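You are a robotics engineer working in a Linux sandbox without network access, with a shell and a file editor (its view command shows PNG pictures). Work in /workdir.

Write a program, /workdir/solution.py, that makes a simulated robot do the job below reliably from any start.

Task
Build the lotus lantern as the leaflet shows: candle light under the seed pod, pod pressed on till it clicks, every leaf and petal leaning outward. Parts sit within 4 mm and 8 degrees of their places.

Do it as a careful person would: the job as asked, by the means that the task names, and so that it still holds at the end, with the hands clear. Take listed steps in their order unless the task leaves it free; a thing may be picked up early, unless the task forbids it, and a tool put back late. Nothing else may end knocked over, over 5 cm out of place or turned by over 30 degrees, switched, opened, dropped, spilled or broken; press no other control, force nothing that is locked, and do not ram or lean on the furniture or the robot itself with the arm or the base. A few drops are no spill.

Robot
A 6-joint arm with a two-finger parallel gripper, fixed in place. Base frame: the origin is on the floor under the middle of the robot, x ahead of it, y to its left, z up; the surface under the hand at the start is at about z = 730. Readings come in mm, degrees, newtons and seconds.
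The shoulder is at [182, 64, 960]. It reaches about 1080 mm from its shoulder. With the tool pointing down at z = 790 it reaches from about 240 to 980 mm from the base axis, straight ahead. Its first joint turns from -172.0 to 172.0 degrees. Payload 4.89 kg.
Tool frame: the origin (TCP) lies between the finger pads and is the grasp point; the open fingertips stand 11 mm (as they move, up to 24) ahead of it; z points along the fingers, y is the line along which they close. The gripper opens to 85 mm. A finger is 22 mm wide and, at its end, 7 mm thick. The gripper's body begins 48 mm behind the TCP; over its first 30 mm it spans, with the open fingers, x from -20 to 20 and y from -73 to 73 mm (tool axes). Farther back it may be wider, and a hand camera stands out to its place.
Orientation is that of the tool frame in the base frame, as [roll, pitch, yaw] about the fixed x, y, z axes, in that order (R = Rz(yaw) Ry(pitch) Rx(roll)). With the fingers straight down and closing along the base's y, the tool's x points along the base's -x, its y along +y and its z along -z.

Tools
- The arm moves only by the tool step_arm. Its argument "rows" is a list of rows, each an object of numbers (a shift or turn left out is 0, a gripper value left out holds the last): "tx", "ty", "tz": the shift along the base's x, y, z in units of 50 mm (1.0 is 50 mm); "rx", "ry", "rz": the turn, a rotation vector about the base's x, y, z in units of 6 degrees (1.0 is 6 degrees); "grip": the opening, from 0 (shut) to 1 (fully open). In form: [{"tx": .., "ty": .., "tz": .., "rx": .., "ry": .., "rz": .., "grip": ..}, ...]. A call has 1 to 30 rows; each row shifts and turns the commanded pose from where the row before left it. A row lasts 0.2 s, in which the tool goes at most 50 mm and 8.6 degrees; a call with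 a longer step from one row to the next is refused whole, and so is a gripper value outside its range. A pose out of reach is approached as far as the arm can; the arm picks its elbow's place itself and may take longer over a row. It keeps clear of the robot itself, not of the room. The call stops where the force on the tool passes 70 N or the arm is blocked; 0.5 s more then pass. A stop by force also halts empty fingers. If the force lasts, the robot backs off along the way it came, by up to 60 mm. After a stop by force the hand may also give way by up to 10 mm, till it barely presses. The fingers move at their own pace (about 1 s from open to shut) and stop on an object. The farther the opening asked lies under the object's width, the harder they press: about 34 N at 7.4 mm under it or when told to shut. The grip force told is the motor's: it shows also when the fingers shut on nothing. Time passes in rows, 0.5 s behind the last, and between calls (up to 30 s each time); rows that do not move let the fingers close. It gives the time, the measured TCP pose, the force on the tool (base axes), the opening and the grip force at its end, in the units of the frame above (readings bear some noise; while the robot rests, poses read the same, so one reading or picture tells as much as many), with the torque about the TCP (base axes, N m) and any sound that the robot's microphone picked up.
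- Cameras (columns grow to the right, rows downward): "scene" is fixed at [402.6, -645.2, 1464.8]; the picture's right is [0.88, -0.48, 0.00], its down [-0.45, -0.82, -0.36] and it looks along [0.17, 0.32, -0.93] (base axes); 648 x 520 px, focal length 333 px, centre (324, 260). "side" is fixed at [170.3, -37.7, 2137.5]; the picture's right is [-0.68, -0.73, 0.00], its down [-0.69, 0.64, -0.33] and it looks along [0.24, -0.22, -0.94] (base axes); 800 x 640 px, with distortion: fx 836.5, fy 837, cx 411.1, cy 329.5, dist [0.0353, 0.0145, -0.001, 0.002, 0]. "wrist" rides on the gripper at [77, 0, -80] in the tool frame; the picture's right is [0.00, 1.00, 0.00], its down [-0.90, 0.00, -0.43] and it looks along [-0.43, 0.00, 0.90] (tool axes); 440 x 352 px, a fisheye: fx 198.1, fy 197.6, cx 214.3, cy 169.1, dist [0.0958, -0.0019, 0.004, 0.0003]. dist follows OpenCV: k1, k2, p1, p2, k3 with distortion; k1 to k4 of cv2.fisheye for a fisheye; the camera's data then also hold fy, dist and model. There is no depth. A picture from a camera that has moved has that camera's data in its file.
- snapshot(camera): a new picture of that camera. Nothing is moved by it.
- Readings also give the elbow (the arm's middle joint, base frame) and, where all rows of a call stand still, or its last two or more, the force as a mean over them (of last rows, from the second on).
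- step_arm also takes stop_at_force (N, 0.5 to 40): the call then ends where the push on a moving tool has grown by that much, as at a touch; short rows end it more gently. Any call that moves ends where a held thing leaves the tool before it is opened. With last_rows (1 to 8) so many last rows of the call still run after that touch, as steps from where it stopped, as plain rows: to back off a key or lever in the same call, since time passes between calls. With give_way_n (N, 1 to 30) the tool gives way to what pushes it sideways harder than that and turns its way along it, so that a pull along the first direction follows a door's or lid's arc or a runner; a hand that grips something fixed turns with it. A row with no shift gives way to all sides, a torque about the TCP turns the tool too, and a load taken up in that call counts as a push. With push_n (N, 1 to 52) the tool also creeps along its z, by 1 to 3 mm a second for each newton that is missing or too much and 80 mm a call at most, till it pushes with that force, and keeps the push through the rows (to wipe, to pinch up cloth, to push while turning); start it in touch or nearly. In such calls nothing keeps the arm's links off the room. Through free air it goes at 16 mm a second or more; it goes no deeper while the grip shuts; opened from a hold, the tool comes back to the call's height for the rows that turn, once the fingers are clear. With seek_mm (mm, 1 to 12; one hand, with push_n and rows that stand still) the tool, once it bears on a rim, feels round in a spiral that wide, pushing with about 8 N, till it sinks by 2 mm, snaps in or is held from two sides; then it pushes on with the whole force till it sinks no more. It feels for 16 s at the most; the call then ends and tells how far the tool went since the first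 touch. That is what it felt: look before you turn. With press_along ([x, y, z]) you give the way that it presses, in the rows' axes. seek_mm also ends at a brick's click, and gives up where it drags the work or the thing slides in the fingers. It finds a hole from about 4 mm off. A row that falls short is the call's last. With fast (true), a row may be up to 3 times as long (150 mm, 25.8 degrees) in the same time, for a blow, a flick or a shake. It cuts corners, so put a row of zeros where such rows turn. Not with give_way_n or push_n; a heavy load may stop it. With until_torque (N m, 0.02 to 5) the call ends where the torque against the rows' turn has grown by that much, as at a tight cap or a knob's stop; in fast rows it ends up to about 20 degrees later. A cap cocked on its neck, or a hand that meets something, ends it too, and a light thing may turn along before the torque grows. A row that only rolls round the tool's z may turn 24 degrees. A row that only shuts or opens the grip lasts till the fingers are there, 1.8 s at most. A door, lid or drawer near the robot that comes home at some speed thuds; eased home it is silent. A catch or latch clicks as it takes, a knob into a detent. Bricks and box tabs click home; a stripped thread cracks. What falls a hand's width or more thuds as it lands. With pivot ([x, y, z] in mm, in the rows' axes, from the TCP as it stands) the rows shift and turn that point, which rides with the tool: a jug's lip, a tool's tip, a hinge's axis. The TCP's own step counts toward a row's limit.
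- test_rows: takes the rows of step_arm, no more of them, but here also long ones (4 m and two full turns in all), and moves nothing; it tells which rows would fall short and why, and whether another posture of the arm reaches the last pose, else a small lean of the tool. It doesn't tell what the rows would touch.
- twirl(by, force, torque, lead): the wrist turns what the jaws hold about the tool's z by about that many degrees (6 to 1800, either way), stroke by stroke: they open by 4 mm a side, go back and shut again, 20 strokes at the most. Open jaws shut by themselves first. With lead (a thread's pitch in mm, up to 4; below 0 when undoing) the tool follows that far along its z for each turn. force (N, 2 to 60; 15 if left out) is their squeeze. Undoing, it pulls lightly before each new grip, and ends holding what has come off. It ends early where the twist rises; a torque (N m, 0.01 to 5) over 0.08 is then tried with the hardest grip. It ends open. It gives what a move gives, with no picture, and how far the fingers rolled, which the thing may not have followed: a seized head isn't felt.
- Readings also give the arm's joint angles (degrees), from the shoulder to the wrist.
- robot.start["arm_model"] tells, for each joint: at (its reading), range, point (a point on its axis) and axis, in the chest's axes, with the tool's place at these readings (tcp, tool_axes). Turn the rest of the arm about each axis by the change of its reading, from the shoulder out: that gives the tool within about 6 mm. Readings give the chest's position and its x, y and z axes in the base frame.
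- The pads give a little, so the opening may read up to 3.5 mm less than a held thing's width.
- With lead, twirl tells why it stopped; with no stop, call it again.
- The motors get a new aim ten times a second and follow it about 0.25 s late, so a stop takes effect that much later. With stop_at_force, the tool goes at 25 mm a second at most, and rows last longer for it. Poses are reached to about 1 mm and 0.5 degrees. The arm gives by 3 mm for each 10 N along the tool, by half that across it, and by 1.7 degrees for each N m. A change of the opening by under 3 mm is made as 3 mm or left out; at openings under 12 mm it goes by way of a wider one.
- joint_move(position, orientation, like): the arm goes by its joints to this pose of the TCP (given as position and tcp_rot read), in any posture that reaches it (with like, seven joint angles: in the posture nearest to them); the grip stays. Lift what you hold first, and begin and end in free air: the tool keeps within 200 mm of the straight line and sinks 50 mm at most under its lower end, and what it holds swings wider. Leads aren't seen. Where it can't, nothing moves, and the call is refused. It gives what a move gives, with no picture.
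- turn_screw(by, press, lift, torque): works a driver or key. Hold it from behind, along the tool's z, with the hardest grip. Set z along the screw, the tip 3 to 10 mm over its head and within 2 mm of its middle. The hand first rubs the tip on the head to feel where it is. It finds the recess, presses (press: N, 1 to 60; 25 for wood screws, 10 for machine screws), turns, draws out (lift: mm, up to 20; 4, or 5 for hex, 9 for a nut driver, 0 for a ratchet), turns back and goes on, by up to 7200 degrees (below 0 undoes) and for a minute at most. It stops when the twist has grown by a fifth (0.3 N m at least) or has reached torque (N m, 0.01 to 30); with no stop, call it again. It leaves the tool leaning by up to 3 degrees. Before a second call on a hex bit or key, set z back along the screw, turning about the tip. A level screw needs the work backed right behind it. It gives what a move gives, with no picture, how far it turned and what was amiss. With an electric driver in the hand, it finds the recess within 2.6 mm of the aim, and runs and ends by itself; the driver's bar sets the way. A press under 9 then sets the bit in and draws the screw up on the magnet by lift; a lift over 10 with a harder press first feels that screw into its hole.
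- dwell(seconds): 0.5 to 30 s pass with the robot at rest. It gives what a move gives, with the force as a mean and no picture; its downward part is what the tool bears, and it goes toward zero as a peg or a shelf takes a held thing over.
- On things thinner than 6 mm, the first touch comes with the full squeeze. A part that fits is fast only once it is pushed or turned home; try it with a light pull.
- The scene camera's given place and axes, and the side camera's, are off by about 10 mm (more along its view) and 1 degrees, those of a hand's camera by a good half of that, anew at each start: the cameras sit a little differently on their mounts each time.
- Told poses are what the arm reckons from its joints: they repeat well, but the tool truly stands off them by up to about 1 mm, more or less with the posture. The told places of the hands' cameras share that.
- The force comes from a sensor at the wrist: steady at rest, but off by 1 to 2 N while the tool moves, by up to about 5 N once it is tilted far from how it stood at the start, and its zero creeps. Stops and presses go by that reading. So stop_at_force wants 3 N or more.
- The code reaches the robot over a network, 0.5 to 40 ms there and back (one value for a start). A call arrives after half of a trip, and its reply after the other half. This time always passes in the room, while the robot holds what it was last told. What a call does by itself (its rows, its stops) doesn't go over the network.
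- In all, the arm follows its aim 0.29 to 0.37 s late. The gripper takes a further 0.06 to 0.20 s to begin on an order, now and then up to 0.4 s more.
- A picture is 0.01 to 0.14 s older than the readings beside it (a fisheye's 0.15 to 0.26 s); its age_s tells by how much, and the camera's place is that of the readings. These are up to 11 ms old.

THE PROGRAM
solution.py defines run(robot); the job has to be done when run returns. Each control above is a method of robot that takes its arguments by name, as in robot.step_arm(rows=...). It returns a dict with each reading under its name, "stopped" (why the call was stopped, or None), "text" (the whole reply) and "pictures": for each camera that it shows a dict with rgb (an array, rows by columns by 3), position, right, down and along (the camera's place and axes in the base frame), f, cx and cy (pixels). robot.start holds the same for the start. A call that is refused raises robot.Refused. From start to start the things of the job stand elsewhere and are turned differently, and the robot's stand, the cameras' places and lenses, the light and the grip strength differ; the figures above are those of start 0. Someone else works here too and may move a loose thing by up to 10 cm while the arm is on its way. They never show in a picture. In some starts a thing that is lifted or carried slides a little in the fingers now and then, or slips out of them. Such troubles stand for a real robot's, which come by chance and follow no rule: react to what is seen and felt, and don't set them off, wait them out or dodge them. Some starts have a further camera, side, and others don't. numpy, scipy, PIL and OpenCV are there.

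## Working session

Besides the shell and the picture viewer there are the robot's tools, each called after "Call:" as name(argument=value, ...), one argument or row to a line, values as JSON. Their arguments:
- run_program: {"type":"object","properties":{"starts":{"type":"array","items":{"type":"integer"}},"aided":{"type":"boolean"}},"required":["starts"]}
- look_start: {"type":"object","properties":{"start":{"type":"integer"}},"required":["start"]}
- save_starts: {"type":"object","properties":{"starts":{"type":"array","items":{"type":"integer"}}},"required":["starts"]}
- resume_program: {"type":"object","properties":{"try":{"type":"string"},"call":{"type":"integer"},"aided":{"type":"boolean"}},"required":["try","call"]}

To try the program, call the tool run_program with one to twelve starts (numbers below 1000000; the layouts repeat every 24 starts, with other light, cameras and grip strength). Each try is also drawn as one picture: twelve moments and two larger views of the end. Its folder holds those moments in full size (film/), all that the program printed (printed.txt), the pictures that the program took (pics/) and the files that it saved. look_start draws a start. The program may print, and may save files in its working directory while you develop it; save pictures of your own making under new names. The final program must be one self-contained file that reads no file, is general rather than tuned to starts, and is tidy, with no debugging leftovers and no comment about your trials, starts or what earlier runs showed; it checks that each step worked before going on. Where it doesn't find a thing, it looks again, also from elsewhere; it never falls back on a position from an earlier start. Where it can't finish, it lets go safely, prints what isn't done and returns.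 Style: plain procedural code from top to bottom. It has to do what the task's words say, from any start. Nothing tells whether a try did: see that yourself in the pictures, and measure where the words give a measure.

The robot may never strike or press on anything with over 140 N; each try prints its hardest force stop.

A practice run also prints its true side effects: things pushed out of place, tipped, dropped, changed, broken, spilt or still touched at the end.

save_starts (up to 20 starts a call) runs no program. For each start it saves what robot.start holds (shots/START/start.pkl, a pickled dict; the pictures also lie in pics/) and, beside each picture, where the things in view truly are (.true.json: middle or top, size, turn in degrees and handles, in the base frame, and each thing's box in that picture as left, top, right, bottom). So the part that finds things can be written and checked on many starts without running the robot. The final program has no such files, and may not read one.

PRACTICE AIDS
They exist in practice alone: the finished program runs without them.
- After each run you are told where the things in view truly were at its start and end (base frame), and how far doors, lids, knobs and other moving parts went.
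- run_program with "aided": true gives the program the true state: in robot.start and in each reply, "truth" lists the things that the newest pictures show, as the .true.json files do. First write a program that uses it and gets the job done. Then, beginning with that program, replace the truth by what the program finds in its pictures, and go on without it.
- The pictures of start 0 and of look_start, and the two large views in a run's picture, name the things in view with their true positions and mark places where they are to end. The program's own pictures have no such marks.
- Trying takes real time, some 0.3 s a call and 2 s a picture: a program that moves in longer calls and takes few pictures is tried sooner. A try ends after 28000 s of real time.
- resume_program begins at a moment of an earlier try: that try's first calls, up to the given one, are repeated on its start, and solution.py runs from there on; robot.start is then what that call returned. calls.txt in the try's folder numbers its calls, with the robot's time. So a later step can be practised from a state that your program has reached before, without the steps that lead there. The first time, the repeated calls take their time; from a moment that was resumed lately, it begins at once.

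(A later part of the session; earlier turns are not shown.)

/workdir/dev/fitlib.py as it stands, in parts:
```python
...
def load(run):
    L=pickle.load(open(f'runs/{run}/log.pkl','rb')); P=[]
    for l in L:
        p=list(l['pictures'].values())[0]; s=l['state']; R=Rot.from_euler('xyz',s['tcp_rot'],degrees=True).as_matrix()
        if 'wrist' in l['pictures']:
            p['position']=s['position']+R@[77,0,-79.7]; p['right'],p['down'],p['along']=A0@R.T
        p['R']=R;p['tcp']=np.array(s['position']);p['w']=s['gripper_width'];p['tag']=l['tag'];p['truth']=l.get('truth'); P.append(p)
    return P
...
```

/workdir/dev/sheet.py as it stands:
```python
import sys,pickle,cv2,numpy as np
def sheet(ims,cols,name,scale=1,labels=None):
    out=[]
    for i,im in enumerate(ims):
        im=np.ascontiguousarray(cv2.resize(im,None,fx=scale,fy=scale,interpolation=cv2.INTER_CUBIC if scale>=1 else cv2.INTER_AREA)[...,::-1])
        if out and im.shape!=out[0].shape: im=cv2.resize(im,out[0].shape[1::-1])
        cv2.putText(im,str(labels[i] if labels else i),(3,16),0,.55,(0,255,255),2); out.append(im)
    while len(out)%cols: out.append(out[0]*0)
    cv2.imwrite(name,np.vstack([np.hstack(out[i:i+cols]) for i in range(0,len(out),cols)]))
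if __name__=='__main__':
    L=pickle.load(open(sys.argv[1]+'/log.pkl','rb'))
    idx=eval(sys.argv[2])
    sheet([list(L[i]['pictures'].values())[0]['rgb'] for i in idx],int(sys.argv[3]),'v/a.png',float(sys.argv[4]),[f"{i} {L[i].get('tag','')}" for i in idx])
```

View /workdir/start0/pics/000_wrist.png

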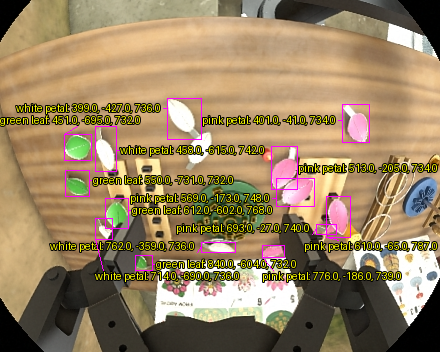

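View /workdir/start0/pics/000_scene.png

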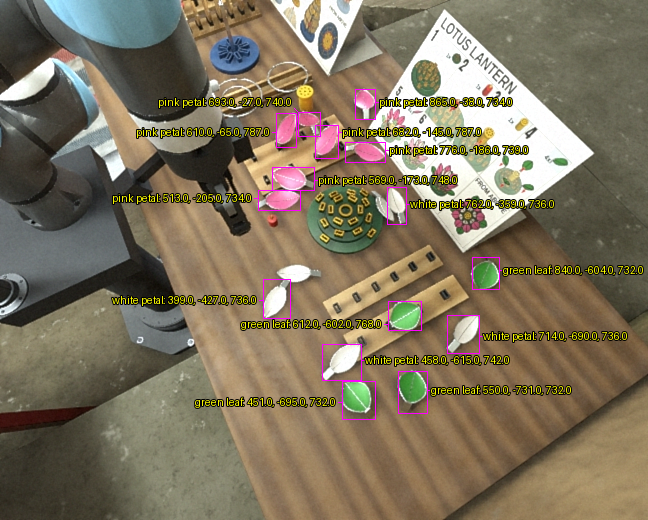

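```bash
cd /workdir && python3 dev/sheet.py runs/004_start0 "[2,5,14,19,27,33,47,54,60]" 3 1.4 && cp v/a.png v/b.png && python3 - <<'E'
import pickle
L=pickle.load(open('runs/005_start24/log.pkl','rb'))
print([(i,l['tag']) for i,l in enumerate(L)])
E
cat runs/005_start24/printed.txt | cut -c1-220
```

```text
[(0, 'pre'), (1, 'shut0.5'), (2, 'shut0.8'), (3, 'shut0.2'), (4, 'pre'), (5, 'shut0.5'), (6, 'lift'), (7, 'tilted'), (8, 'touch'), (9, 'pressed'), (10, 'pre'), (11, 'shut0.42'), (12, 'shut0.65'), (13, 'shut0.8'), (14, 'shut0.15'), (15, 'pre'), (16, 'shut0.42'), (17, 'lift'), (18, 'tilted'), (19, 'touch'), (20, 'pressed'), (21, 'pre'), (22, 'shut0.42'), (23, 'shut0.8'), (24, 'shut0.15'), (25, 'pre'), (26, 'shut0.42'), (27, 'lift'), (28, 'tilted'), (29, 'touch'), (30, 'pressed')]
begin 927.9990949630737
green 0.5 5.3 [448.8, -685.8, 755.6] [180.0, -0.3, 100.6] [0.0, -1.0, 0.3] [0.15, -0.01, 0.03] 72.3 0.0  []
soft 7.4 [448.7, -685.8, 755.5] [180.0, -0.3, 100.6] [0.15, -0.89, 0.16] [0.13, 0.04, 0.02] 56.3 3.6  []
shut 8.5 [448.7, -685.8, 755.6] [180.0, -0.3, 100.6] [0.13, -0.87, 0.35] [0.12, -0.01, 0.03] 56.3 21.9  []
green 0.8 11.8 [444.8, -668.0, 755.8] [-180.0, -0.3, 100.9] [0.0, -1.1, -0.2] [0.16, 0.0, 0.01] 72.3 0.0  []
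shut 12.9 [444.8, -667.9, 756.0] [-180.0, -0.3, 100.9] [0.04, -0.9, 0.14] [0.13, 0.0, 0.0] 29.6 3.3 stopped in row 1: the held thing left the tool; the commanded pose is now the measured one []
green 0.2 17.2 [452.1, -704.4, 756.4] [179.8, 0.3, 100.9] [0.0, -0.6, -0.3] [0.1, -0.01, 0.02] 72.3 0.0  []
shut 19.6 [452.2, -704.4, 756.4] [179.8, 0.3, 100.9] [-0.02, -0.65, -0.08] [0.12, 0.0, 0.01] 56.3 23.2  []
green 0.5 23.1 [448.8, -685.8, 757.2] [-179.8, 0.0, 100.9] [0.0, -1.0, 0.5] [0.15, -0.01, 0.01] 72.0 0.0  []
soft 24.4 [448.7, -685.7, 756.7] [-180.0, 0.1, 100.9] [0.18, -0.87, -0.11] [0.11, 0.02, 0.0] 55.2 0.0  []
shut 26.4 [448.8, -685.7, 756.7] [-180.0, 0.1, 100.9] [0.25, -0.82, -0.19] [0.18, 0.02, 0.01] 0.0 17.8  []
touch 44.5 [409.7, -540.2, 755.9] [-180.0, -25.3, -0.2] [1.1, -0.3, 0.3] [0.03, 0.1, 0.01] 0.0 18.9 stopped in row 20: the force on the tool changed by as much as was asked; the commanded pose now lies on the row's line,
press 45.6 [409.6, -540.2, 755.8] [-180.0, -25.3, -0.2] [0.9, 0.2, 2.5] [0.04, 0.05, 0.0] 0.0 19.1  []
press 46.7 [409.6, -540.2, 755.8] [-180.0, -25.4, -0.2] [0.9, 1.4, 7.6] [0.07, 0.08, -0.01] 0.0 18.3  []
press 47.8 [409.6, -540.2, 755.8] [179.9, -25.4, -0.2] [0.7, 1.8, 9.8] [0.1, 0.04, 0.0] 0.0 18.6  []
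pink 0.42 63.3 [402.9, -37.2, 755.9] [-180.0, 0.3, -135.1] [0.4, -1.1, 0.4] [0.16, 0.04, 0.02] 69.6 0.1  []
soft 65.5 [402.9, -37.2, 755.9] [-180.0, 0.3, -135.1] [0.19, -1.06, 0.18] [0.15, 0.0, 0.02] 54.7 5.1  []
shut 66.6 [402.9, -37.2, 756.0] [-180.0, 0.3, -135.1] [0.23, -1.08, 0.33] [0.15, 0.03, 0.02] 54.7 21.7  []
pink 0.65 70.1 [416.9, -24.0, 756.0] [179.8, 0.1, -134.7] [-0.1, -1.2, 0.3] [0.18, -0.01, 0.01] 70.1 0.2  []
shut 72.1 [416.9, -24.0, 756.1] [179.8, 0.1, -134.7] [-0.19, -1.19, 0.76] [0.18, 0.0, 0.01] 53.1 23.4  []
pink 0.8 75.6 [425.7, -13.8, 756.0] [-179.9, -0.4, -134.7] [-0.6, -0.7, -0.6] [0.11, -0.09, 0.0] 70.1 0.1  []
shut 77.4 [424.8, -13.8, 760.1] [-179.6, -0.5, -134.8] [-0.38, -0.51, 1.41] [0.07, -0.04, -0.03] 11.5 23.4 stopped in row 1: the held thing left the tool; the commanded pose is now the measured one []
pink 0.15 82.2 [387.1, -54.3, 757.9] [-179.8, -0.2, -135.3] [1.0, -1.6, 5.1] [-0.02, -0.09, 0.02] 70.7 1.7  []
shut 84.4 [388.9, -57.0, 763.7] [-178.9, -0.4, -134.7] [3.79, -4.65, 16.2] [-0.27, -0.2, 0.27] 40.3 21.7  []
pink 0.42 89.6 [402.3, -37.8, 756.7] [179.8, 0.4, -135.0] [0.1, -1.1, 0.3] [0.15, 0.02, 0.01] 70.1 0.0  []
soft 90.9 [402.2, -37.8, 756.6] [179.8, 0.4, -135.0] [0.21, -0.89, 0.31] [0.11, 0.0, 0.01] 53.1 0.0  []
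shut 92.4 [401.6, -36.7, 761.4] [-179.9, 0.2, -134.9] [0.01, 0.72, 11.14] [-0.05, -0.04, 0.01] 13.6 23.5  []
touch 112.2 [410.1, -540.3, 756.3] [179.8, 24.9, 179.6] [0.4, -0.4, 0.1] [0.04, -0.01, 0.02] 0.0 19.2 stopped in row 20: the force on the tool changed by as much as was asked; the commanded pose now lies on the row's lin
press 113.3 [410.1, -540.3, 756.2] [179.9, 24.9, 179.6] [0.8, 0.2, 2.1] [0.05, 0.01, 0.02] 0.0 19.3  []
press 114.4 [410.1, -540.3, 756.2] [179.9, 25.0, 179.6] [0.6, 1.5, 7.1] [0.07, 0.01, 0.01] 0.0 19.6  []
press 115.5 [410.1, -540.3, 756.2] [179.9, 25.0, 179.7] [0.8, 2.3, 9.5] [0.08, 0.03, -0.01] 0.0 19.3  []
white 0.42 131.2 [673.8, -684.8, 846.1] [-179.4, 0.1, -161.8] [-0.1, -1.4, 0.2] [0.21, -0.03, 0.01] 56.0 0.0  []
soft 132.5 [673.8, -684.8, 846.1] [-179.4, 0.1, -161.8] [0.02, -1.35, 0.29] [0.2, -0.03, 0.01] 38.7 0.0  []
shut 134.0 [673.8, -684.8, 846.1] [-179.4, 0.1, -161.8] [0.04, -1.31, 0.29] [0.22, -0.03, 0.01] 0.0 19.5  []
white 0.8 138.0 [685.8, -680.0, 831.3] [-178.8, 0.2, -161.7] [0.5, -1.4, 0.2] [0.2, 0.06, 0.0] 56.0 0.1  []
shut 139.9 [685.6, -680.4, 831.2] [-178.7, 0.2, -161.7] [-0.08, -1.52, -0.21] [0.23, -0.04, 0.01] 0.0 19.2  []
white 0.15 143.6 [688.1, -681.8, 812.9] [-178.7, 0.3, -161.7] [0.0, -1.5, 0.4] [0.22, -0.01, 0.01] 56.3 0.1  []
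shut 145.3 [687.6, -682.6, 812.7] [-178.6, 0.3, -161.7] [0.19, -1.92, 0.02] [0.27, 0.07, 0.0] 0.0 17.6  []
white 0.42 149.1 [692.4, -680.7, 802.4] [-178.5, 0.4, -161.7] [0.4, -0.9, -0.2] [0.14, 0.05, 0.0] 56.0 0.2  []
soft 150.4 [692.5, -680.7, 802.4] [-178.5, 0.4, -161.7] [0.33, -1.1, -0.2] [0.13, 0.02, 0.0] 38.7 0.1  []
shut 151.9 [692.5, -680.7, 802.4] [-178.5, 0.4, -161.7] [0.34, -1.1, -0.2] [0.16, 0.06, 0.0] 0.0 19.9  []
touch 170.0 [409.7, -540.2, 756.2] [-179.8, 25.2, -179.9] [0.1, -1.2, -0.1] [0.15, -0.05, 0.06] 0.0 19.6 stopped in row 20: the force on the tool changed by as much as was asked; the commanded pose now lies on the row's 
press 171.1 [409.7, -540.2, 756.1] [-179.8, 25.2, -179.8] [0.2, -0.7, 2.2] [0.16, -0.06, 0.06] 0.0 19.6  []
press 172.2 [409.6, -540.2, 756.1] [-179.8, 25.3, -179.8] [0.2, 0.6, 7.0] [0.19, -0.04, 0.05] 0.0 19.6  []
press 173.3 [409.6, -540.2, 756.1] [-179.7, 25.3, -179.8] [0.2, 1.3, 9.3] [0.19, -0.06, 0.04] 0.0 19.2  []
end 1138.1001048088074
```

View /workdir/v/b.png

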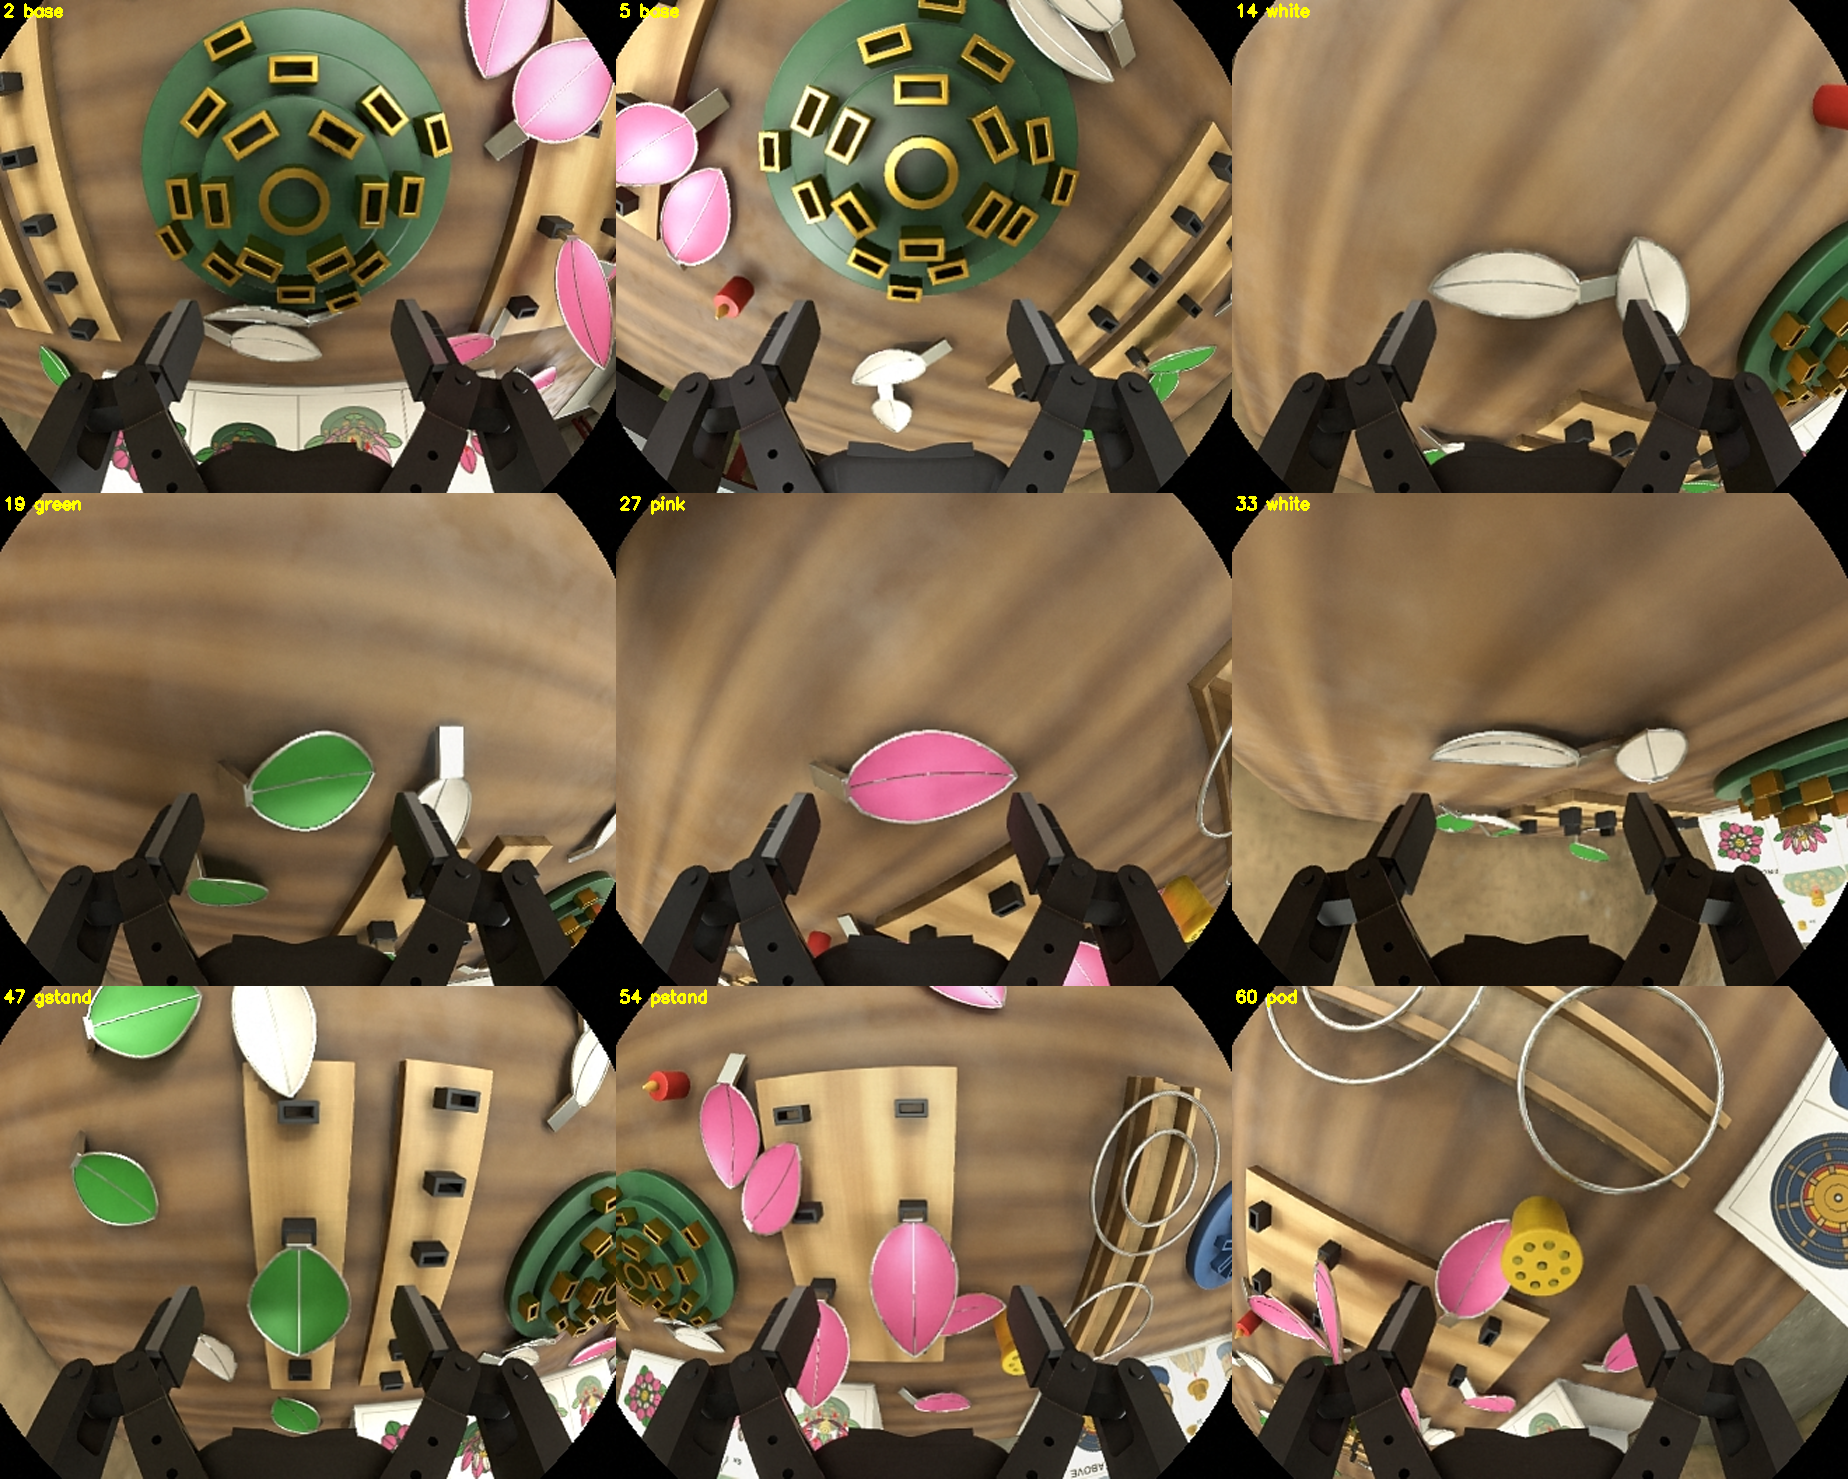

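```bash
cd /workdir && grep -h -o "stopped in row.*" runs/005_*/printed.txt | sed 's/row [0-9]*/row N/' | cut -c1-330 | sort | uniq -c | sort -rn | head; cat runs/005_start48/printed.txt | cut -c1-170 | head -75
```

```text
     17 stopped in row N: the force on the tool changed by as much as was asked; the commanded pose now lies on the row's line, as far along as the tool got []
      2 stopped in row N: the held thing left the tool; the commanded pose is now the measured one []
begin 928.1368913650513
 5.0 [474.1, -253.1, 764.0] [179.9, 0.1, 90.3] [0.5, 0.3, 0.1] [-0.03, 0.07, 0.02] 39.6 0.0  []
zero 5.9 [474.1, -253.1, 764.0] [179.9, 0.0, 90.2] [0.06, -0.11, 0.38] [0.04, 0.05, 0.0] 39.6 0.0  []
zero 6.8 [474.1, -253.1, 764.0] [179.9, 0.0, 90.2] [0.04, -0.1, 0.41] [0.05, 0.03, 0.0] 39.6 0.0  []
0 0.25 7.6 [474.1, -253.1, 764.0] [179.9, 0.0, 90.2] [-0.1, -0.2, 0.4] [0.05, -0.01, 0.0] 39.6 0.1  []
0 0.25 8.5 [474.1, -253.1, 764.0] [179.9, 0.0, 90.2] [0.0, 0.0, 0.5] [0.02, 0.01, 0.0] 39.6 0.1  []
0 0.25 9.4 [474.1, -253.1, 764.0] [179.9, 0.0, 90.2] [0.0, -0.2, 0.5] [0.05, 0.0, 0.01] 39.6 0.1  []
0 0.25 10.3 [474.1, -253.1, 764.0] [179.9, 0.0, 90.2] [0.0, 0.0, 0.5] [0.03, 0.01, 0.0] 39.6 0.1  []
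0 -0.25 11.1 [474.1, -253.1, 764.0] [179.9, 0.0, 90.2] [0.0, -0.1, 0.6] [0.04, 0.01, 0.01] 39.6 0.1  []
0 -0.25 12.0 [474.1, -253.1, 764.0] [179.9, 0.0, 90.2] [0.1, -0.1, 0.5] [0.03, 0.03, 0.0] 39.6 0.1  []
0 -0.25 12.9 [474.1, -253.1, 764.0] [179.9, 0.0, 90.2] [0.1, -0.1, 0.4] [0.03, 0.02, 0.0] 39.6 0.0  []
0 -0.25 13.8 [474.1, -253.1, 764.0] [179.9, 0.0, 90.2] [-0.1, 0.0, 0.5] [0.02, 0.0, 0.01] 39.6 0.0  []
1 0.25 14.7 [474.1, -253.1, 764.0] [179.9, 0.0, 90.2] [0.0, 0.1, 0.4] [0.01, 0.01, 0.0] 39.6 0.1  []
1 0.25 15.5 [474.1, -253.1, 764.0] [179.9, 0.0, 90.2] [0.1, -0.1, 0.6] [0.04, 0.03, 0.0] 39.6 0.2  []
1 0.25 16.4 [474.1, -253.1, 764.0] [179.9, 0.0, 90.2] [-0.1, -0.2, 0.4] [0.05, -0.01, 0.0] 39.6 0.1  []
1 0.25 17.3 [473.7, -252.3, 763.9] [179.9, 0.0, 90.2] [0.2, -0.3, 0.0] [0.06, 0.03, 0.02] 39.6 0.0  []
1 -0.25 18.2 [473.8, -252.4, 763.9] [179.9, 0.0, 90.2] [0.1, -0.3, 0.0] [0.06, 0.02, 0.01] 39.6 0.1  []
1 -0.25 19.0 [474.5, -253.4, 764.0] [179.9, 0.0, 90.2] [0.2, 0.1, -0.2] [0.0, 0.03, 0.01] 39.6 0.0  []
1 -0.25 19.9 [474.5, -253.3, 764.0] [179.9, 0.0, 90.2] [0.3, 0.2, -0.1] [-0.01, 0.06, 0.02] 39.6 0.0  []
1 -0.25 20.8 [474.5, -253.3, 764.0] [179.9, 0.0, 90.2] [0.4, 0.1, 0.0] [-0.01, 0.06, 0.01] 39.6 0.1  []
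2 0.25 21.7 [474.5, -253.3, 764.0] [179.9, 0.0, 90.2] [0.2, 0.4, 0.0] [-0.05, 0.04, 0.01] 39.6 0.0  []
2 0.25 22.6 [474.5, -253.3, 764.0] [179.9, 0.0, 90.2] [0.5, 0.1, -0.1] [-0.01, 0.08, 0.01] 39.6 0.1  []
2 0.25 23.4 [474.5, -253.3, 764.0] [179.9, 0.0, 90.2] [0.5, 0.0, 0.0] [0.0, 0.07, 0.01] 39.6 0.1  []
2 0.25 24.3 [474.3, -253.2, 764.7] [179.9, 0.0, 90.2] [0.4, 0.0, -0.1] [0.0, 0.06, 0.01] 39.6 0.0  []
2 -0.25 25.2 [474.3, -253.2, 764.6] [179.9, 0.0, 90.2] [0.3, 0.0, -0.1] [0.0, 0.05, 0.01] 39.6 0.0  []
2 -0.25 26.1 [474.3, -253.2, 764.6] [179.9, 0.0, 90.2] [0.6, 0.1, -0.2] [-0.01, 0.09, 0.01] 39.6 0.1  []
2 -0.25 26.9 [474.4, -253.0, 763.9] [179.9, 0.0, 90.2] [0.2, 0.2, 0.0] [-0.02, 0.04, 0.02] 39.6 0.0  []
2 -0.25 27.8 [474.4, -253.1, 764.0] [179.9, 0.0, 90.2] [0.3, 0.0, 0.2] [0.01, 0.04, 0.01] 39.6 0.1  []
shut 29.8 [474.4, -253.1, 764.1] [179.9, 0.0, 90.2] [0.36, 0.18, 0.22] [-0.06, 0.08, 0.01] 22.4 19.8  []
over 34.4 [629.8, -330.6, 820.0] [179.7, 0.3, 119.9] [0.1, -0.1, 0.1] [0.0, 0.03, 0.02] 22.4 20.0  []
down 37.1 [629.6, -330.2, 804.0] [179.7, 0.3, 119.9] [0.1, -0.2, 0.1] [0.01, 0.01, 0.02] 22.4 19.9 stopped in row 10: the force on the tool changed by as much as was aske
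 38.2 [629.6, -330.2, 804.0] [179.7, 0.3, 119.9] [-0.12, -0.08, 0.05] [0.0, 0.03, 0.02] 31.9 0.0  []
 44.1 [715.0, 34.5, 785.9] [-179.8, -0.2, 90.0] [-0.1, 0.3, 0.2] [-0.04, 0.0, 0.01] 64.0 0.0  []
shut 46.3 [715.0, 34.5, 786.3] [-179.8, -0.2, 90.0] [-0.12, 0.04, 0.23] [0.02, 0.0, 0.0] 44.4 20.1  []
over 52.4 [630.2, -329.7, 845.0] [179.9, 0.0, 119.8] [-0.3, 0.2, -0.1] [-0.03, -0.05, 0.04] 44.4 20.6  []
down 54.4 [630.4, -329.9, 836.3] [179.9, 0.0, 119.8] [0.1, -0.1, -0.4] [0.01, 0.03, 0.01] 44.4 19.5 stopped in row 7: the force on the tool changed by as much as was aske
press 55.5 [630.5, -330.0, 834.4] [179.9, 0.0, 119.8] [0.1, -0.1, -0.3] [0.03, 0.03, 0.0] 44.4 20.5  []
press 56.6 [630.5, -329.9, 833.2] [179.9, 0.0, 119.8] [-0.2, -0.2, -0.4] [0.04, -0.02, 0.0] 44.4 19.3  []
press 57.6 [630.2, -329.9, 831.4] [179.9, 0.0, 119.8] [-0.3, 0.1, 0.1] [-0.01, -0.03, 0.01] 44.4 19.9  []
press 58.7 [630.2, -330.0, 830.4] [179.9, 0.0, 119.8] [-0.2, 0.4, 0.2] [-0.05, -0.02, 0.01] 44.4 19.6  []
press 59.8 [630.4, -330.0, 828.3] [179.9, 0.0, 119.8] [-0.4, 0.0, -0.1] [0.0, -0.04, 0.01] 44.4 20.0  []
press 60.9 [630.5, -330.0, 827.3] [179.9, 0.0, 119.8] [-0.4, -0.1, 0.1] [-0.01, 0.0, 0.02] 44.4 19.3  []
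press 62.0 [630.3, -330.0, 825.9] [179.9, 0.0, 119.8] [-0.6, 0.2, 0.7] [-0.04, -0.06, 0.02] 44.4 19.9  []
press 63.0 [630.3, -330.0, 825.8] [179.9, 0.0, 119.8] [-0.7, 0.4, 2.9] [-0.04, -0.06, 0.02] 44.4 19.6  []
press 64.1 [630.4, -330.1, 825.7] [179.9, 0.0, 119.8] [-1.2, 0.6, 6.8] [0.04, 0.0, 0.02] 44.4 19.9  []
press 65.2 [630.2, -329.9, 825.6] [179.9, 0.2, 119.8] [-0.5, -0.5, 8.7] [-0.03, -0.09, 0.02] 44.4 19.4  []
time_s: 65.2
position: [630.2, -329.9, 825.6]
tcp_rot: [179.9, 0.2, 119.8]
contact_force: [-0.5, -0.5, 8.7]
torque: [-0.03, -0.09, 0.02]
gripper_width: 44.4
grip_force: 19.4
joint angles: [-41.8, 34.1, 0.0, 94.6, 129.0, 90.0, 18.4]
elbow: [241.9, -154.0, 1312.0]
joints allow a turn about the tool's z of: [150.0, -190.0]
chest position: [-0.3, 0.1, 959.9]
chest axes: [[1.0, 0.0, 0.0002], [0.0, 1.0, -0.0001], [-0.0002, 0.0001, 1.0]]
pull 66.3 [630.4, -330.1, 825.7] [179.9, 0.1, 119.8] [-0.9, 0.2, 5.1] [-0.01, -0.05, 0.02] 44.4 19.7  []
pull 67.4 [629.8, -329.6, 825.9] [179.9, 0.1, 119.8] [0.4, -1.2, 0.3] [-0.11, -0.05, 0.02] 44.4 20.1  []
pull 68.5 [629.7, -329.6, 826.7] [179.9, 0.1, 119.8] [-0.4, -0.4, -0.3] [-0.02, -0.08, 0.03] 44.4 20.4  []
pull 69.5 [630.1, -329.5, 829.0] [179.9, 0.0, 119.8] [-0.4, 0.3, -0.6] [-0.05, -0.04, 0.01] 44.4 19.6  []
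pull 70.6 [629.9, -329.7, 830.9] [179.9, 0.0, 119.8] [-0.2, 0.0, -0.4] [-0.02, -0.01, 0.0] 44.4 19.8  []
pull 71.7 [629.9, -329.5, 832.8] [179.9, 0.0, 119.8] [0.1, 0.1, -0.5] [0.0, 0.02, 0.0] 44.4 19.7  []
pull 72.8 [629.8, -329.9, 834.9] [179.9, 0.0, 119.8] [0.2, -0.5, -1.0] [0.07, 0.04, -0.01] 44.4 19.4  []
height 81.4 [575.1, -330.0, 795.8] [-179.8, -0.3, 180.0] [0.3, -0.1, 0.2] [0.01, 0.03, 0.0] 0.0 16.0 stopped in row 5: the force on the tool changed by as much as was ask
height 87.0 [552.3, -310.8, 767.9] [-179.9, -0.3, 180.0] [0.0, -0.1, 0.4] [0.01, -0.04, 0.01] 0.0 15.4 stopped in row 8: the force on the tool changed by as much as was a
height 93.8 [529.7, -515.0, 765.5] [-179.8, -0.3, 180.0] [-0.3, -0.2, 0.2] [0.02, -0.05, 0.03] 0.0 16.7 stopped in row 7: the force on the tool changed by as much as was 
push rack 98.9 [529.9, -478.3, 759.8] [-179.9, -0.3, -179.9] [-1.1, 3.9, 8.4] [0.03, -0.01, 0.03] 0.0 15.9  []
push rack 100.0 [530.2, -479.8, 759.9] [-179.9, -0.3, -179.9] [-0.6, 3.5, 7.7] [-0.04, -0.05, 0.03] 0.0 16.1  []
push rack 101.1 [530.4, -481.8, 759.6] [-179.9, -0.3, -179.9] [-1.0, 2.2, 7.5] [-0.01, -0.04, 0.04] 0.0 16.1  []
push rack 102.2 [530.4, -482.3, 759.7] [-179.9, -0.3, -179.9] [-1.4, 4.1, 7.3] [-0.02, -0.05, 0.04] 0.0 16.1  []
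push rack 103.2 [530.6, -484.4, 759.8] [-179.9, -0.3, -179.9] [-0.4, 4.7, 7.5] [-0.09, 0.02, 0.03] 0.0 16.5  []
push rack 104.3 [530.4, -485.3, 759.7] [-179.9, -0.3, -179.9] [0.3, 3.9, 7.1] [-0.04, -0.06, 0.04] 0.0 16.1  []
push base 109.1 [629.8, -434.0, 757.2] [-180.0, -0.4, 180.0] [-0.3, -0.7, 0.1] [0.02, -0.05, 0.02] 0.0 16.3  []
```

```bash
cd /workdir && python3 - <<'E'
import pickle,json,glob
s=pickle.load(open('shots/0/start.pkl','rb'))
print({k:v for k,v in s.items() if k not in('pictures','text')})
print({k:(v if k!='rgb' else v.shape) for k,v in s['pictures']['wrist'].items()})
f=glob.glob('shots/0/**/*.true.json',recursive=True); print(f)
t=json.load(open([x for x in f if 'scene' in x][0])); 
for x in (t if isinstance(t,list) else t['things']): print(x)
E
```

```text
{'stopped': None, 'time_s': 0.0, 'position': [402.1, -367.4, 1053.5], 'tcp_rot': [180.0, 0.0, -180.0], 'contact_force': [0.0, 0.0, 0.0], 'torque': [0.0, 0.0, 0.0], 'gripper_width': 85.2, 'grip_force': 0.1, 'joint angles': [-62.5, 0.3, 0.0, 102.9, 103.2, 90.0, -62.5], 'elbow': [66.9, 1.1, 1385.0], 'chest position': [0.1, 0.0, 960.1], 'chest axes': [[1.0, 0.0, 0.0], [0.0, 1.0, 0.0], [0.0, 0.0, 1.0]], 'arm_model': {'at': [-62.54, 0.28, 0.0, 102.89, 103.19, 90.0, -62.53], 'range': [[-170.0, 170.0], [-95.0, 112.0], [0.0, 0.0], [2.0, 164.0], [-66.0, 273.0], [-170.0, 170.0], [-175.0, 175.0]], 'point': [[60.0, 0.0, 0.0], [182.4, 63.6, 0.0], [182.4, 63.6, 0.0], [67.2, 1.4, 425.0], [243.2, -337.3, 335.6], [355.9, -278.7, 335.6], [402.0, -367.5, 235.7]], 'axis': [[0.0, 0.0, 1.0], [0.8873, 0.4612, 0.0], [0.0, 0.0, 0.0], [0.8873, 0.4612, 0.0], [-0.8873, -0.4612, 0.0], [-0.4612, 0.8873, -0.0002], [0.0001, -0.0002, -1.0]], 'slides': [False, False, False, False, False, False, False], 'tcp': [402.0, -367.5, 93.6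], 'tool_axes': [[-1.0, 0.0001, -0.0001], [0.0001, 1.0, -0.0001], [0.0001, -0.0002, -1.0]]}}
{'position': array([ 326.1, -367. , 1133.2]), 'right': array([ 6.e-04,  1.e+00, -8.e-04]), 'down': array([ 9.027e-01, -2.000e-04,  4.302e-01]), 'along': array([ 0.4302, -0.001 , -0.9027]), 'f': 198.1, 'cx': 214.3, 'cy': 169.1, 'fy': 197.6, 'dist': array([ 0.0958, -0.0019,  0.004 ,  0.0003]), 'model': 'fisheye', 'age_s': 0.209, 'rgb': (352, 440, 3)}
['shots/0/pics/000_wrist.true.json', 'shots/0/pics/000_side.true.json', 'shots/0/pics/000_scene.true.json']
{'name': 'green leaf', 'centre': [451.0, -695.0, 732.0], 'size': [62.0, 57.0, 55.0], 'yaw': 101.0, 'tilt': 43, 'foot_top_z': [691.0, 773.0], 'box': [342, 381, 375, 419]}
{'name': 'green leaf', 'centre': [612.0, -602.0, 768.0], 'size': [62.0, 57.0, 55.0], 'yaw': 0.0, 'tilt': 3, 'foot_top_z': [739.0, 797.0], 'box': [388, 301, 421, 330]}
{'name': 'green leaf', 'centre': [550.0, -731.0, 732.0], 'size': [62.0, 57.0, 55.0], 'yaw': 39.0, 'tilt': 43, 'foot_top_z': [691.0, 773.0], 'box': [398, 371, 427, 413]}
{'name': 'green leaf', 'centre': [840.0, -604.0, 732.0], 'size': [62.0, 57.0, 55.0], 'yaw': -144.0, 'tilt': 43, 'foot_top_z': [691.0, 773.0], 'box': [472, 257, 499, 289]}
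{'name': 'pink petal', 'centre': [693.0, -27.0, 740.0], 'size': [57.0, 55.0, 92.0], 'yaw': 95.0, 'tilt': 69, 'foot_top_z': [695.0, 786.0], 'box': [298, 112, 320, 136]}
{'name': 'pink petal', 'centre': [610.0, -65.0, 787.0], 'size': [57.0, 55.0, 92.0], 'yaw': 0.0, 'tilt': 3, 'foot_top_z': [739.0, 834.0], 'box': [276, 113, 296, 147]}
{'name': 'pink petal', 'centre': [865.0, -38.0, 734.0], 'size': [57.0, 55.0, 92.0], 'yaw': 64.0, 'tilt': 58, 'foot_top_z': [685.0, 783.0], 'box': [355, 89, 375, 119]}
{'name': 'pink petal', 'centre': [401.0, -41.0, 734.0], 'size': [57.0, 55.0, 92.0], 'yaw': 44.0, 'tilt': 58, 'foot_top_z': [685.0, 783.0]}
{'name': 'pink petal', 'centre': [513.0, -205.0, 734.0], 'size': [57.0, 55.0, 92.0], 'yaw': -15.0, 'tilt': 58, 'foot_top_z': [685.0, 783.0], 'box': [258, 190, 300, 210]}
{'name': 'pink petal', 'centre': [569.0, -173.0, 748.0], 'size': [57.0, 55.0, 92.0], 'yaw': 112.0, 'tilt': 49, 'foot_top_z': [688.0, 807.0], 'box': [272, 167, 314, 190]}
{'name': 'pink petal', 'centre': [682.0, -145.0, 787.0], 'size': [57.0, 55.0, 92.0], 'yaw': 0.0, 'tilt': 3, 'foot_top_z': [739.0, 834.0], 'box': [315, 125, 338, 158]}
{'name': 'pink petal', 'centre': [776.0, -186.0, 739.0], 'size': [57.0, 55.0, 92.0], 'yaw': -36.0, 'tilt': 66, 'foot_top_z': [694.0, 784.0], 'box': [345, 142, 385, 162]}
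{'name': 'white petal', 'centre': [762.0, -359.0, 736.0], 'size': [28.0, 41.0, 97.0], 'yaw': 75.0, 'tilt': 72, 'foot_top_z': [707.0, 765.0], 'box': [387, 187, 406, 224]}
{'name': 'white petal', 'centre': [714.0, -690.0, 736.0], 'size': [28.0, 41.0, 97.0], 'yaw': 18.0, 'tilt': 72, 'foot_top_z': [707.0, 764.0], 'box': [447, 315, 479, 353]}
{'name': 'white petal', 'centre': [399.0, -427.0, 736.0], 'size': [28.0, 41.0, 97.0], 'yaw': -146.0, 'tilt': 72, 'foot_top_z': [707.0, 765.0], 'box': [263, 279, 290, 318]}
{'name': 'white petal', 'centre': [458.0, -615.0, 742.0], 'size': [28.0, 41.0, 97.0], 'yaw': 12.0, 'tilt': 64, 'foot_top_z': [708.0, 777.0], 'box': [322, 344, 361, 380]}
```

```bash
cd /workdir && python3 - <<'E'
import pickle,numpy as np
for i in range(24):
    s=pickle.load(open(f'shots/{i}/start.pkl','rb')); w=s['pictures']['wrist']
    print(i,s['position'],s['tcp_rot'],s['joint angles'],s['chest position'],s['arm_model']['point'][0],list(s['pictures']),w['rgb'].shape[:2],w['f'],w.get('model'))
E
cat runs/005_start0/printed.txt | cut -c1-130 | head -48
```

```text
0 [402.1, -367.4, 1053.5] [180.0, 0.0, -180.0] [-62.5, 0.3, 0.0, 102.9, 103.2, 90.0, -62.5] [0.1, 0.0, 960.1] [60.0, 0.0, 0.0] ['scene', 'wrist', 'side'] (352, 440) 198.1 fisheye
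1 [545.6, 323.7, 1057.2] [-180.0, 0.1, -179.9] [20.4, 11.3, 0.0, 90.1, 101.6, 90.0, 20.4] [-0.1, -0.1, 960.0] [60.0, 0.0, 0.0] ['scene', 'wrist', 'side'] (352, 440) 198.1 fisheye
2 [379.3, -276.1, 990.7] [180.0, 0.0, -180.0] [-59.4, -8.5, 0.0, 120.6, 112.2, 90.0, -59.4] [-0.1, -0.1, 960.0] [60.0, 0.0, 0.0] ['scene', 'wrist', 'side'] (352, 440) 198.1 fisheye
3 [553.1, -273.1, 1033.4] [-179.9, 0.0, 180.0] [-42.7, 9.4, 0.0, 95.9, 105.4, 90.0, -42.7] [-0.0, -0.1, 959.9] [60.0, 0.0, 0.0] ['scene', 'wrist', 'side'] (352, 440) 198.1 fisheye
4 [536.7, 88.4, 1065.0] [180.0, 0.0, 179.9] [-5.5, -2.5, 0.0, 103.9, 101.4, 90.0, -5.4] [0.1, 0.0, 959.9] [60.0, 0.0, 0.0] ['scene', 'wrist', 'side'] (352, 440) 198.1 fisheye
5 [501.4, -294.7, 1072.3] [180.0, -0.1, 180.0] [-48.3, 3.8, 0.0, 96.5, 100.2, 90.0, -48.3] [0.0, -0.1, 960.0] [60.0, 0.0, 0.0] ['scene', 'wrist', 'side'] (352, 440) 198.1 fisheye
6 [386.5, -303.3, 1082.5] [-179.9, 0.0, 180.0] [-60.4, -8.5, 0.0, 106.7, 98.3, 90.0, -60.3] [-0.1, -0.0, 960.0] [60.0, 0.0, 0.0] ['scene', 'wrist', 'side'] (352, 440) 198.1 fisheye
7 [564.9, -302.8, 1031.8] [-180.0, 0.0, 180.0] [-44.1, 12.8, 0.0, 92.0, 104.8, 90.0, -44.1] [-0.0, 0.0, 959.8] [60.0, 0.0, 0.0] ['scene', 'wrist', 'side'] (352, 440) 198.1 fisheye
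8 [147.8, -570.9, 1081.4] [-180.0, 0.0, 180.0] [-94.7, 10.0, 0.0, 88.1, 98.1, 90.0, -94.7] [-0.0, 0.0, 959.9] [60.0, 0.0, 0.0] ['scene', 'wrist', 'side'] (352, 440) 198.1 fisheye
9 [186.7, -527.8, 1081.9] [-180.0, 0.0, -180.0] [-90.8, 5.2, 0.0, 93.5, 98.7, 90.0, -90.8] [0.2, 0.1, 960.0] [60.0, 0.0, 0.0] ['scene', 'wrist', 'side'] (352, 440) 198.1 fisheye
10 [473.7, -59.2, 1050.8] [180.0, -0.1, -179.9] [-26.8, -11.8, 0.0, 114.0, 102.2, 90.0, -26.9] [-0.0, -0.0, 960.1] [60.0, 0.0, 0.0] ['scene', 'wrist', 'side'] (352, 440) 198.1 fisheye
11 [1.1, 538.4, 984.7] [-180.0, 0.1, -180.0] [82.0, 8.7, 0.0, 104.4, 113.1, 90.1, 82.0] [0.1, -0.1, 959.9] [60.0, 0.0, 0.0] ['scene', 'wrist', 'side'] (352, 440) 198.1 fisheye
12 [390.1, -234.6, 977.6] [-180.0, 0.0, -179.9] [-54.7, -10.4, 0.0, 124.2, 113.9, 90.0, -54.8] [0.0, -0.0, 960.2] [60.0, 0.0, 0.0] ['scene', 'wrist', 'side'] (352, 440) 198.1 fisheye
13 [442.1, -121.3, 1072.8] [180.0, 0.0, -180.0] [-37.1, -15.1, 0.0, 113.2, 98.2, 90.0, -37.2] [0.0, 0.0, 960.0] [60.0, 0.0, 0.0] ['scene', 'wrist', 'side'] (352, 440) 198.1 fisheye
14 [555.7, 74.6, 1043.3] [-180.0, 0.1, 180.0] [-6.9, 0.5, 0.0, 104.3, 104.8, 90.0, -7.0] [0.1, 0.1, 959.9] [60.0, 0.0, 0.0] ['scene', 'wrist', 'side'] (352, 440) 198.1 fisheye
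15 [343.6, -262.1, 1034.1] [-180.0, -0.1, 180.0] [-63.0, -16.2, 0.0, 119.8, 103.5, 90.0, -63.0] [-0.1, -0.1, 960.1] [60.0, 0.0, 0.0] ['scene', 'wrist', 'side'] (352, 440) 198.1 fisheye
16 [455.6, -187.9, 981.9] [180.0, 0.0, -180.0] [-43.2, -5.6, 0.0, 119.6, 114.0, 90.0, -43.2] [0.0, 0.2, 960.1] [60.0, 0.0, 0.0] ['scene', 'wrist', 'side'] (352, 440) 198.1 fisheye
17 [513.1, -202.6, 1079.4] [180.0, 0.0, -180.0] [-39.7, -1.2, 0.0, 100.5, 99.3, 90.0, -39.7] [0.0, -0.0, 960.0] [60.0, 0.0, 0.0] ['scene', 'wrist', 'side'] (352, 440) 198.1 fisheye
18 [498.4, -192.1, 1004.1] [179.9, 0.0, 179.8] [-40.0, -1.0, 0.0, 111.7, 110.7, 89.9, -39.8] [0.1, 0.0, 960.1] [60.0, 0.0, 0.0] ['scene', 'wrist', 'side'] (352, 440) 198.1 fisheye
19 [584.4, -244.7, 1037.0] [-180.0, 0.0, -180.0] [-38.4, 11.3, 0.0, 93.1, 104.4, 90.0, -38.4] [-0.2, 0.1, 960.0] [60.0, 0.0, 0.0] ['scene', 'wrist', 'side'] (352, 440) 198.1 fisheye
20 [316.1, -311.0, 1028.5] [180.0, -0.1, 179.9] [-69.9, -13.3, 0.0, 118.5, 105.2, 90.1, -69.8] [0.0, 0.1, 959.8] [60.0, 0.0, 0.0] ['scene', 'wrist', 'side'] (352, 440) 198.1 fisheye
21 [144.1, -578.4, 988.3] [-180.0, 0.0, 180.0] [-95.0, 14.1, 0.0, 97.2, 111.2, 90.0, -95.0] [0.2, 0.1, 960.0] [60.0, 0.0, 0.0] ['scene', 'wrist', 'side'] (352, 440) 198.1 fisheye
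22 [607.4, 176.9, 1031.5] [-180.0, 0.0, -180.0] [4.4, 11.0, 0.0, 94.3, 105.4, 90.0, 4.5] [0.1, -0.1, 959.9] [60.0, 0.0, 0.0] ['scene', 'wrist', 'side'] (352, 440) 198.1 fisheye
23 [224.3, -525.2, 1024.9] [-180.0, 0.0, -180.0] [-86.7, 7.9, 0.0, 99.0, 106.9, 90.0, -86.7] [-0.1, -0.1, 960.0] [60.0, 0.0, 0.0] ['scene', 'wrist', 'side'] (352, 440) 198.1 fisheye
begin 927.4805376529694
at 5.9 [639.1, -65.1, 821.9] [-147.5, -0.2, 89.8] [-0.9, 0.5, -0.2] [-0.05, -0.17, 0.12] 20.4 0.1  []
shut 7.3 [638.5, -64.9, 822.1] [-147.3, -0.2, 89.8] [-2.65, 0.43, 0.54] [-0.02, -0.03, 0.1] 5.2 31.0  []
 8.3 [638.6, -64.9, 822.2] [-147.3, -0.2, 89.8] [-3.41, 0.45, 0.89] [-0.04, -0.08, 0.11] 5.2 31.4  []
lift 9.8 [639.7, -65.4, 829.4] [-147.6, -0.2, 89.8] [-0.93, 0.56, -2.2] [-0.06, -0.17, 0.07] 4.8 31.7  []
lift 11.2 [639.5, -65.3, 839.4] [-147.5, -0.2, 89.8] [-1.16, 0.73, -0.81] [-0.08, -0.17, 0.09] 5.2 31.7  []
down 13.6 [639.6, -65.3, 824.8] [-147.6, -0.2, 89.8] [-2.1, 0.1, -1.7] [-0.07, -0.27, 0.1] 5.2 31.0 stopped in row 9: the force on
lift 14.7 [639.7, -65.3, 839.6] [-147.5, -0.2, 89.8] [-1.1, 0.5, -0.6] [-0.06, -0.21, 0.09] 5.2 31.8  []
side 15.5 [639.6, -65.3, 839.5] [-147.5, -0.2, 89.8] [-1.3, 0.6, -0.6] [-0.07, -0.24, 0.09] 5.2 31.7  []
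probe 17.7 [640.0, -65.4, 831.1] [-147.5, -0.2, 89.8] [-0.9, 1.0, 0.0] [-0.09, -0.22, 0.15] 5.2 31.7  []
side 19.5 [640.0, -65.3, 838.8] [-147.5, -0.2, 89.8] [-0.9, 0.6, -0.7] [-0.07, -0.17, 0.08] 5.2 31.6  []
probe 21.8 [640.2, -65.2, 830.9] [-147.5, -0.2, 89.8] [-1.0, 0.2, -0.4] [-0.02, -0.19, 0.05] 5.2 31.5  []
side 23.6 [641.0, -65.5, 837.8] [-147.5, -0.2, 89.8] [-1.4, 0.3, -0.5] [-0.05, -0.25, 0.09] 5.2 31.5  []
probe 25.8 [640.8, -65.1, 830.2] [-147.4, -0.2, 89.8] [-1.9, 0.6, -0.2] [-0.1, -0.15, 0.12] 5.2 31.4  []
side 27.6 [641.6, -65.4, 838.4] [-147.5, -0.2, 89.8] [-0.9, 0.6, -0.6] [-0.05, -0.17, 0.09] 5.2 31.4  []
probe 29.9 [641.1, -65.4, 830.9] [-147.3, -0.2, 89.8] [-2.5, 0.4, 0.5] [-0.08, -0.11, 0.09] 5.2 32.1  []
side 31.7 [642.2, -64.7, 838.4] [-147.5, -0.2, 89.8] [-0.7, 0.2, -0.9] [-0.01, -0.09, 0.08] 5.2 31.7  []
probe 33.4 [641.9, -65.0, 834.8] [-147.4, -0.2, 89.8] [-1.9, 0.2, -0.6] [-0.03, -0.13, 0.07] 5.2 31.4 stopped in row 6: the force 
side 36.0 [639.4, -64.9, 838.4] [-147.5, -0.2, 89.8] [-0.7, 0.3, -0.6] [-0.05, -0.13, 0.06] 5.2 31.5  []
probe 37.5 [639.7, -64.3, 836.9] [-147.7, -0.2, 89.8] [0.6, 0.4, -0.3] [-0.09, -0.25, 0.1] 5.2 31.9 stopped in row 5: the force on
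side 39.4 [639.1, -63.9, 838.2] [-147.5, -0.2, 89.8] [-0.9, 0.3, -0.3] [-0.03, -0.17, 0.06] 5.2 31.6  []
probe 41.0 [640.2, -64.3, 836.1] [-147.5, -0.1, 89.9] [-0.8, -0.3, -0.3] [-0.06, -0.23, 0.08] 5.2 31.4 stopped in row 6: the force
side 42.8 [639.4, -63.7, 839.0] [-147.5, -0.2, 89.8] [-0.7, 0.3, -0.4] [-0.05, -0.16, 0.06] 5.2 31.4  []
probe 44.5 [639.7, -64.0, 836.7] [-147.5, -0.2, 89.9] [-0.1, -0.1, -0.5] [-0.06, -0.17, 0.08] 5.2 31.6 stopped in row 6: the force
side 46.3 [639.7, -62.6, 838.8] [-147.5, -0.2, 89.8] [-1.1, 0.9, -0.5] [-0.13, -0.21, 0.13] 5.2 30.7  []
probe 47.3 [639.8, -62.6, 838.5] [-147.5, -0.2, 89.8] [-1.0, 0.2, -0.2] [-0.03, -0.2, 0.07] 5.2 31.3 stopped in row 3: the force o
side 49.2 [639.0, -61.9, 838.5] [-147.5, -0.2, 89.8] [-0.6, 0.6, -0.7] [-0.08, -0.12, 0.11] 5.2 31.6  []
probe 50.4 [639.2, -61.9, 838.3] [-147.4, -0.2, 89.8] [-0.8, 0.8, 0.0] [-0.11, -0.18, 0.14] 5.2 31.8 stopped in row 4: the force o
press 54.1 [642.8, -65.0, 837.3] [-147.3, -0.2, 89.8] [-1.7, -0.2, 0.7] [0.0, -0.1, 0.06] 5.2 31.3  []
press 55.1 [642.5, -65.0, 835.3] [-147.1, -0.2, 89.8] [-2.4, 0.6, 1.6] [-0.1, -0.03, 0.12] 5.2 31.3  []
press 56.1 [642.9, -65.4, 834.7] [-147.0, -0.3, 89.8] [-3.2, 1.0, 2.0] [-0.02, 0.08, 0.08] 5.2 31.4  []
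press 57.1 [643.0, -65.0, 832.0] [-147.0, -0.2, 89.8] [-3.2, 0.5, 1.4] [0.0, 0.07, 0.07] 5.2 31.8  []
press 58.2 [642.6, -65.0, 831.0] [-147.3, -0.2, 89.8] [-2.5, 0.4, 0.3] [-0.03, -0.04, 0.09] 5.2 31.9  []
down 61.3 [640.5, -65.2, 836.8] [-147.5, -0.2, 89.8] [-1.1, 0.2, -1.1] [-0.03, -0.15, 0.07] 5.2 32.1 stopped in row 4: the force o
at 67.6 [704.1, -145.9, 809.9] [-142.0, 0.3, 90.3] [-0.9, 0.8, -0.1] [-0.08, -0.18, 0.12] 20.0 0.1  []
shut 69.0 [704.3, -145.7, 809.2] [-142.8, 0.2, 90.2] [-0.42, 0.97, -0.29] [-0.09, -0.55, 0.1] 5.6 31.8  []
 70.0 [704.4, -145.7, 809.4] [-142.7, 0.2, 90.2] [0.0, 1.27, -0.36] [-0.12, -0.56, 0.13] 5.6 31.8  []
lift 71.5 [704.8, -145.5, 817.9] [-142.3, 0.2, 90.3] [-1.17, 0.53, -4.45] [-0.17, -0.64, 0.14] 5.6 31.5  []
lift 72.9 [704.7, -145.4, 827.4] [-142.1, 0.4, 90.3] [-1.29, 0.46, -5.47] [-0.28, -0.51, 0.12] 5.6 31.9  []
down 75.7 [704.6, -146.3, 810.5] [-142.2, -0.2, 90.3] [-1.7, 0.5, -3.4] [-0.04, -0.52, 0.1] 5.2 31.4 stopped in row 11: the force 
end 1073.3428192138672
```

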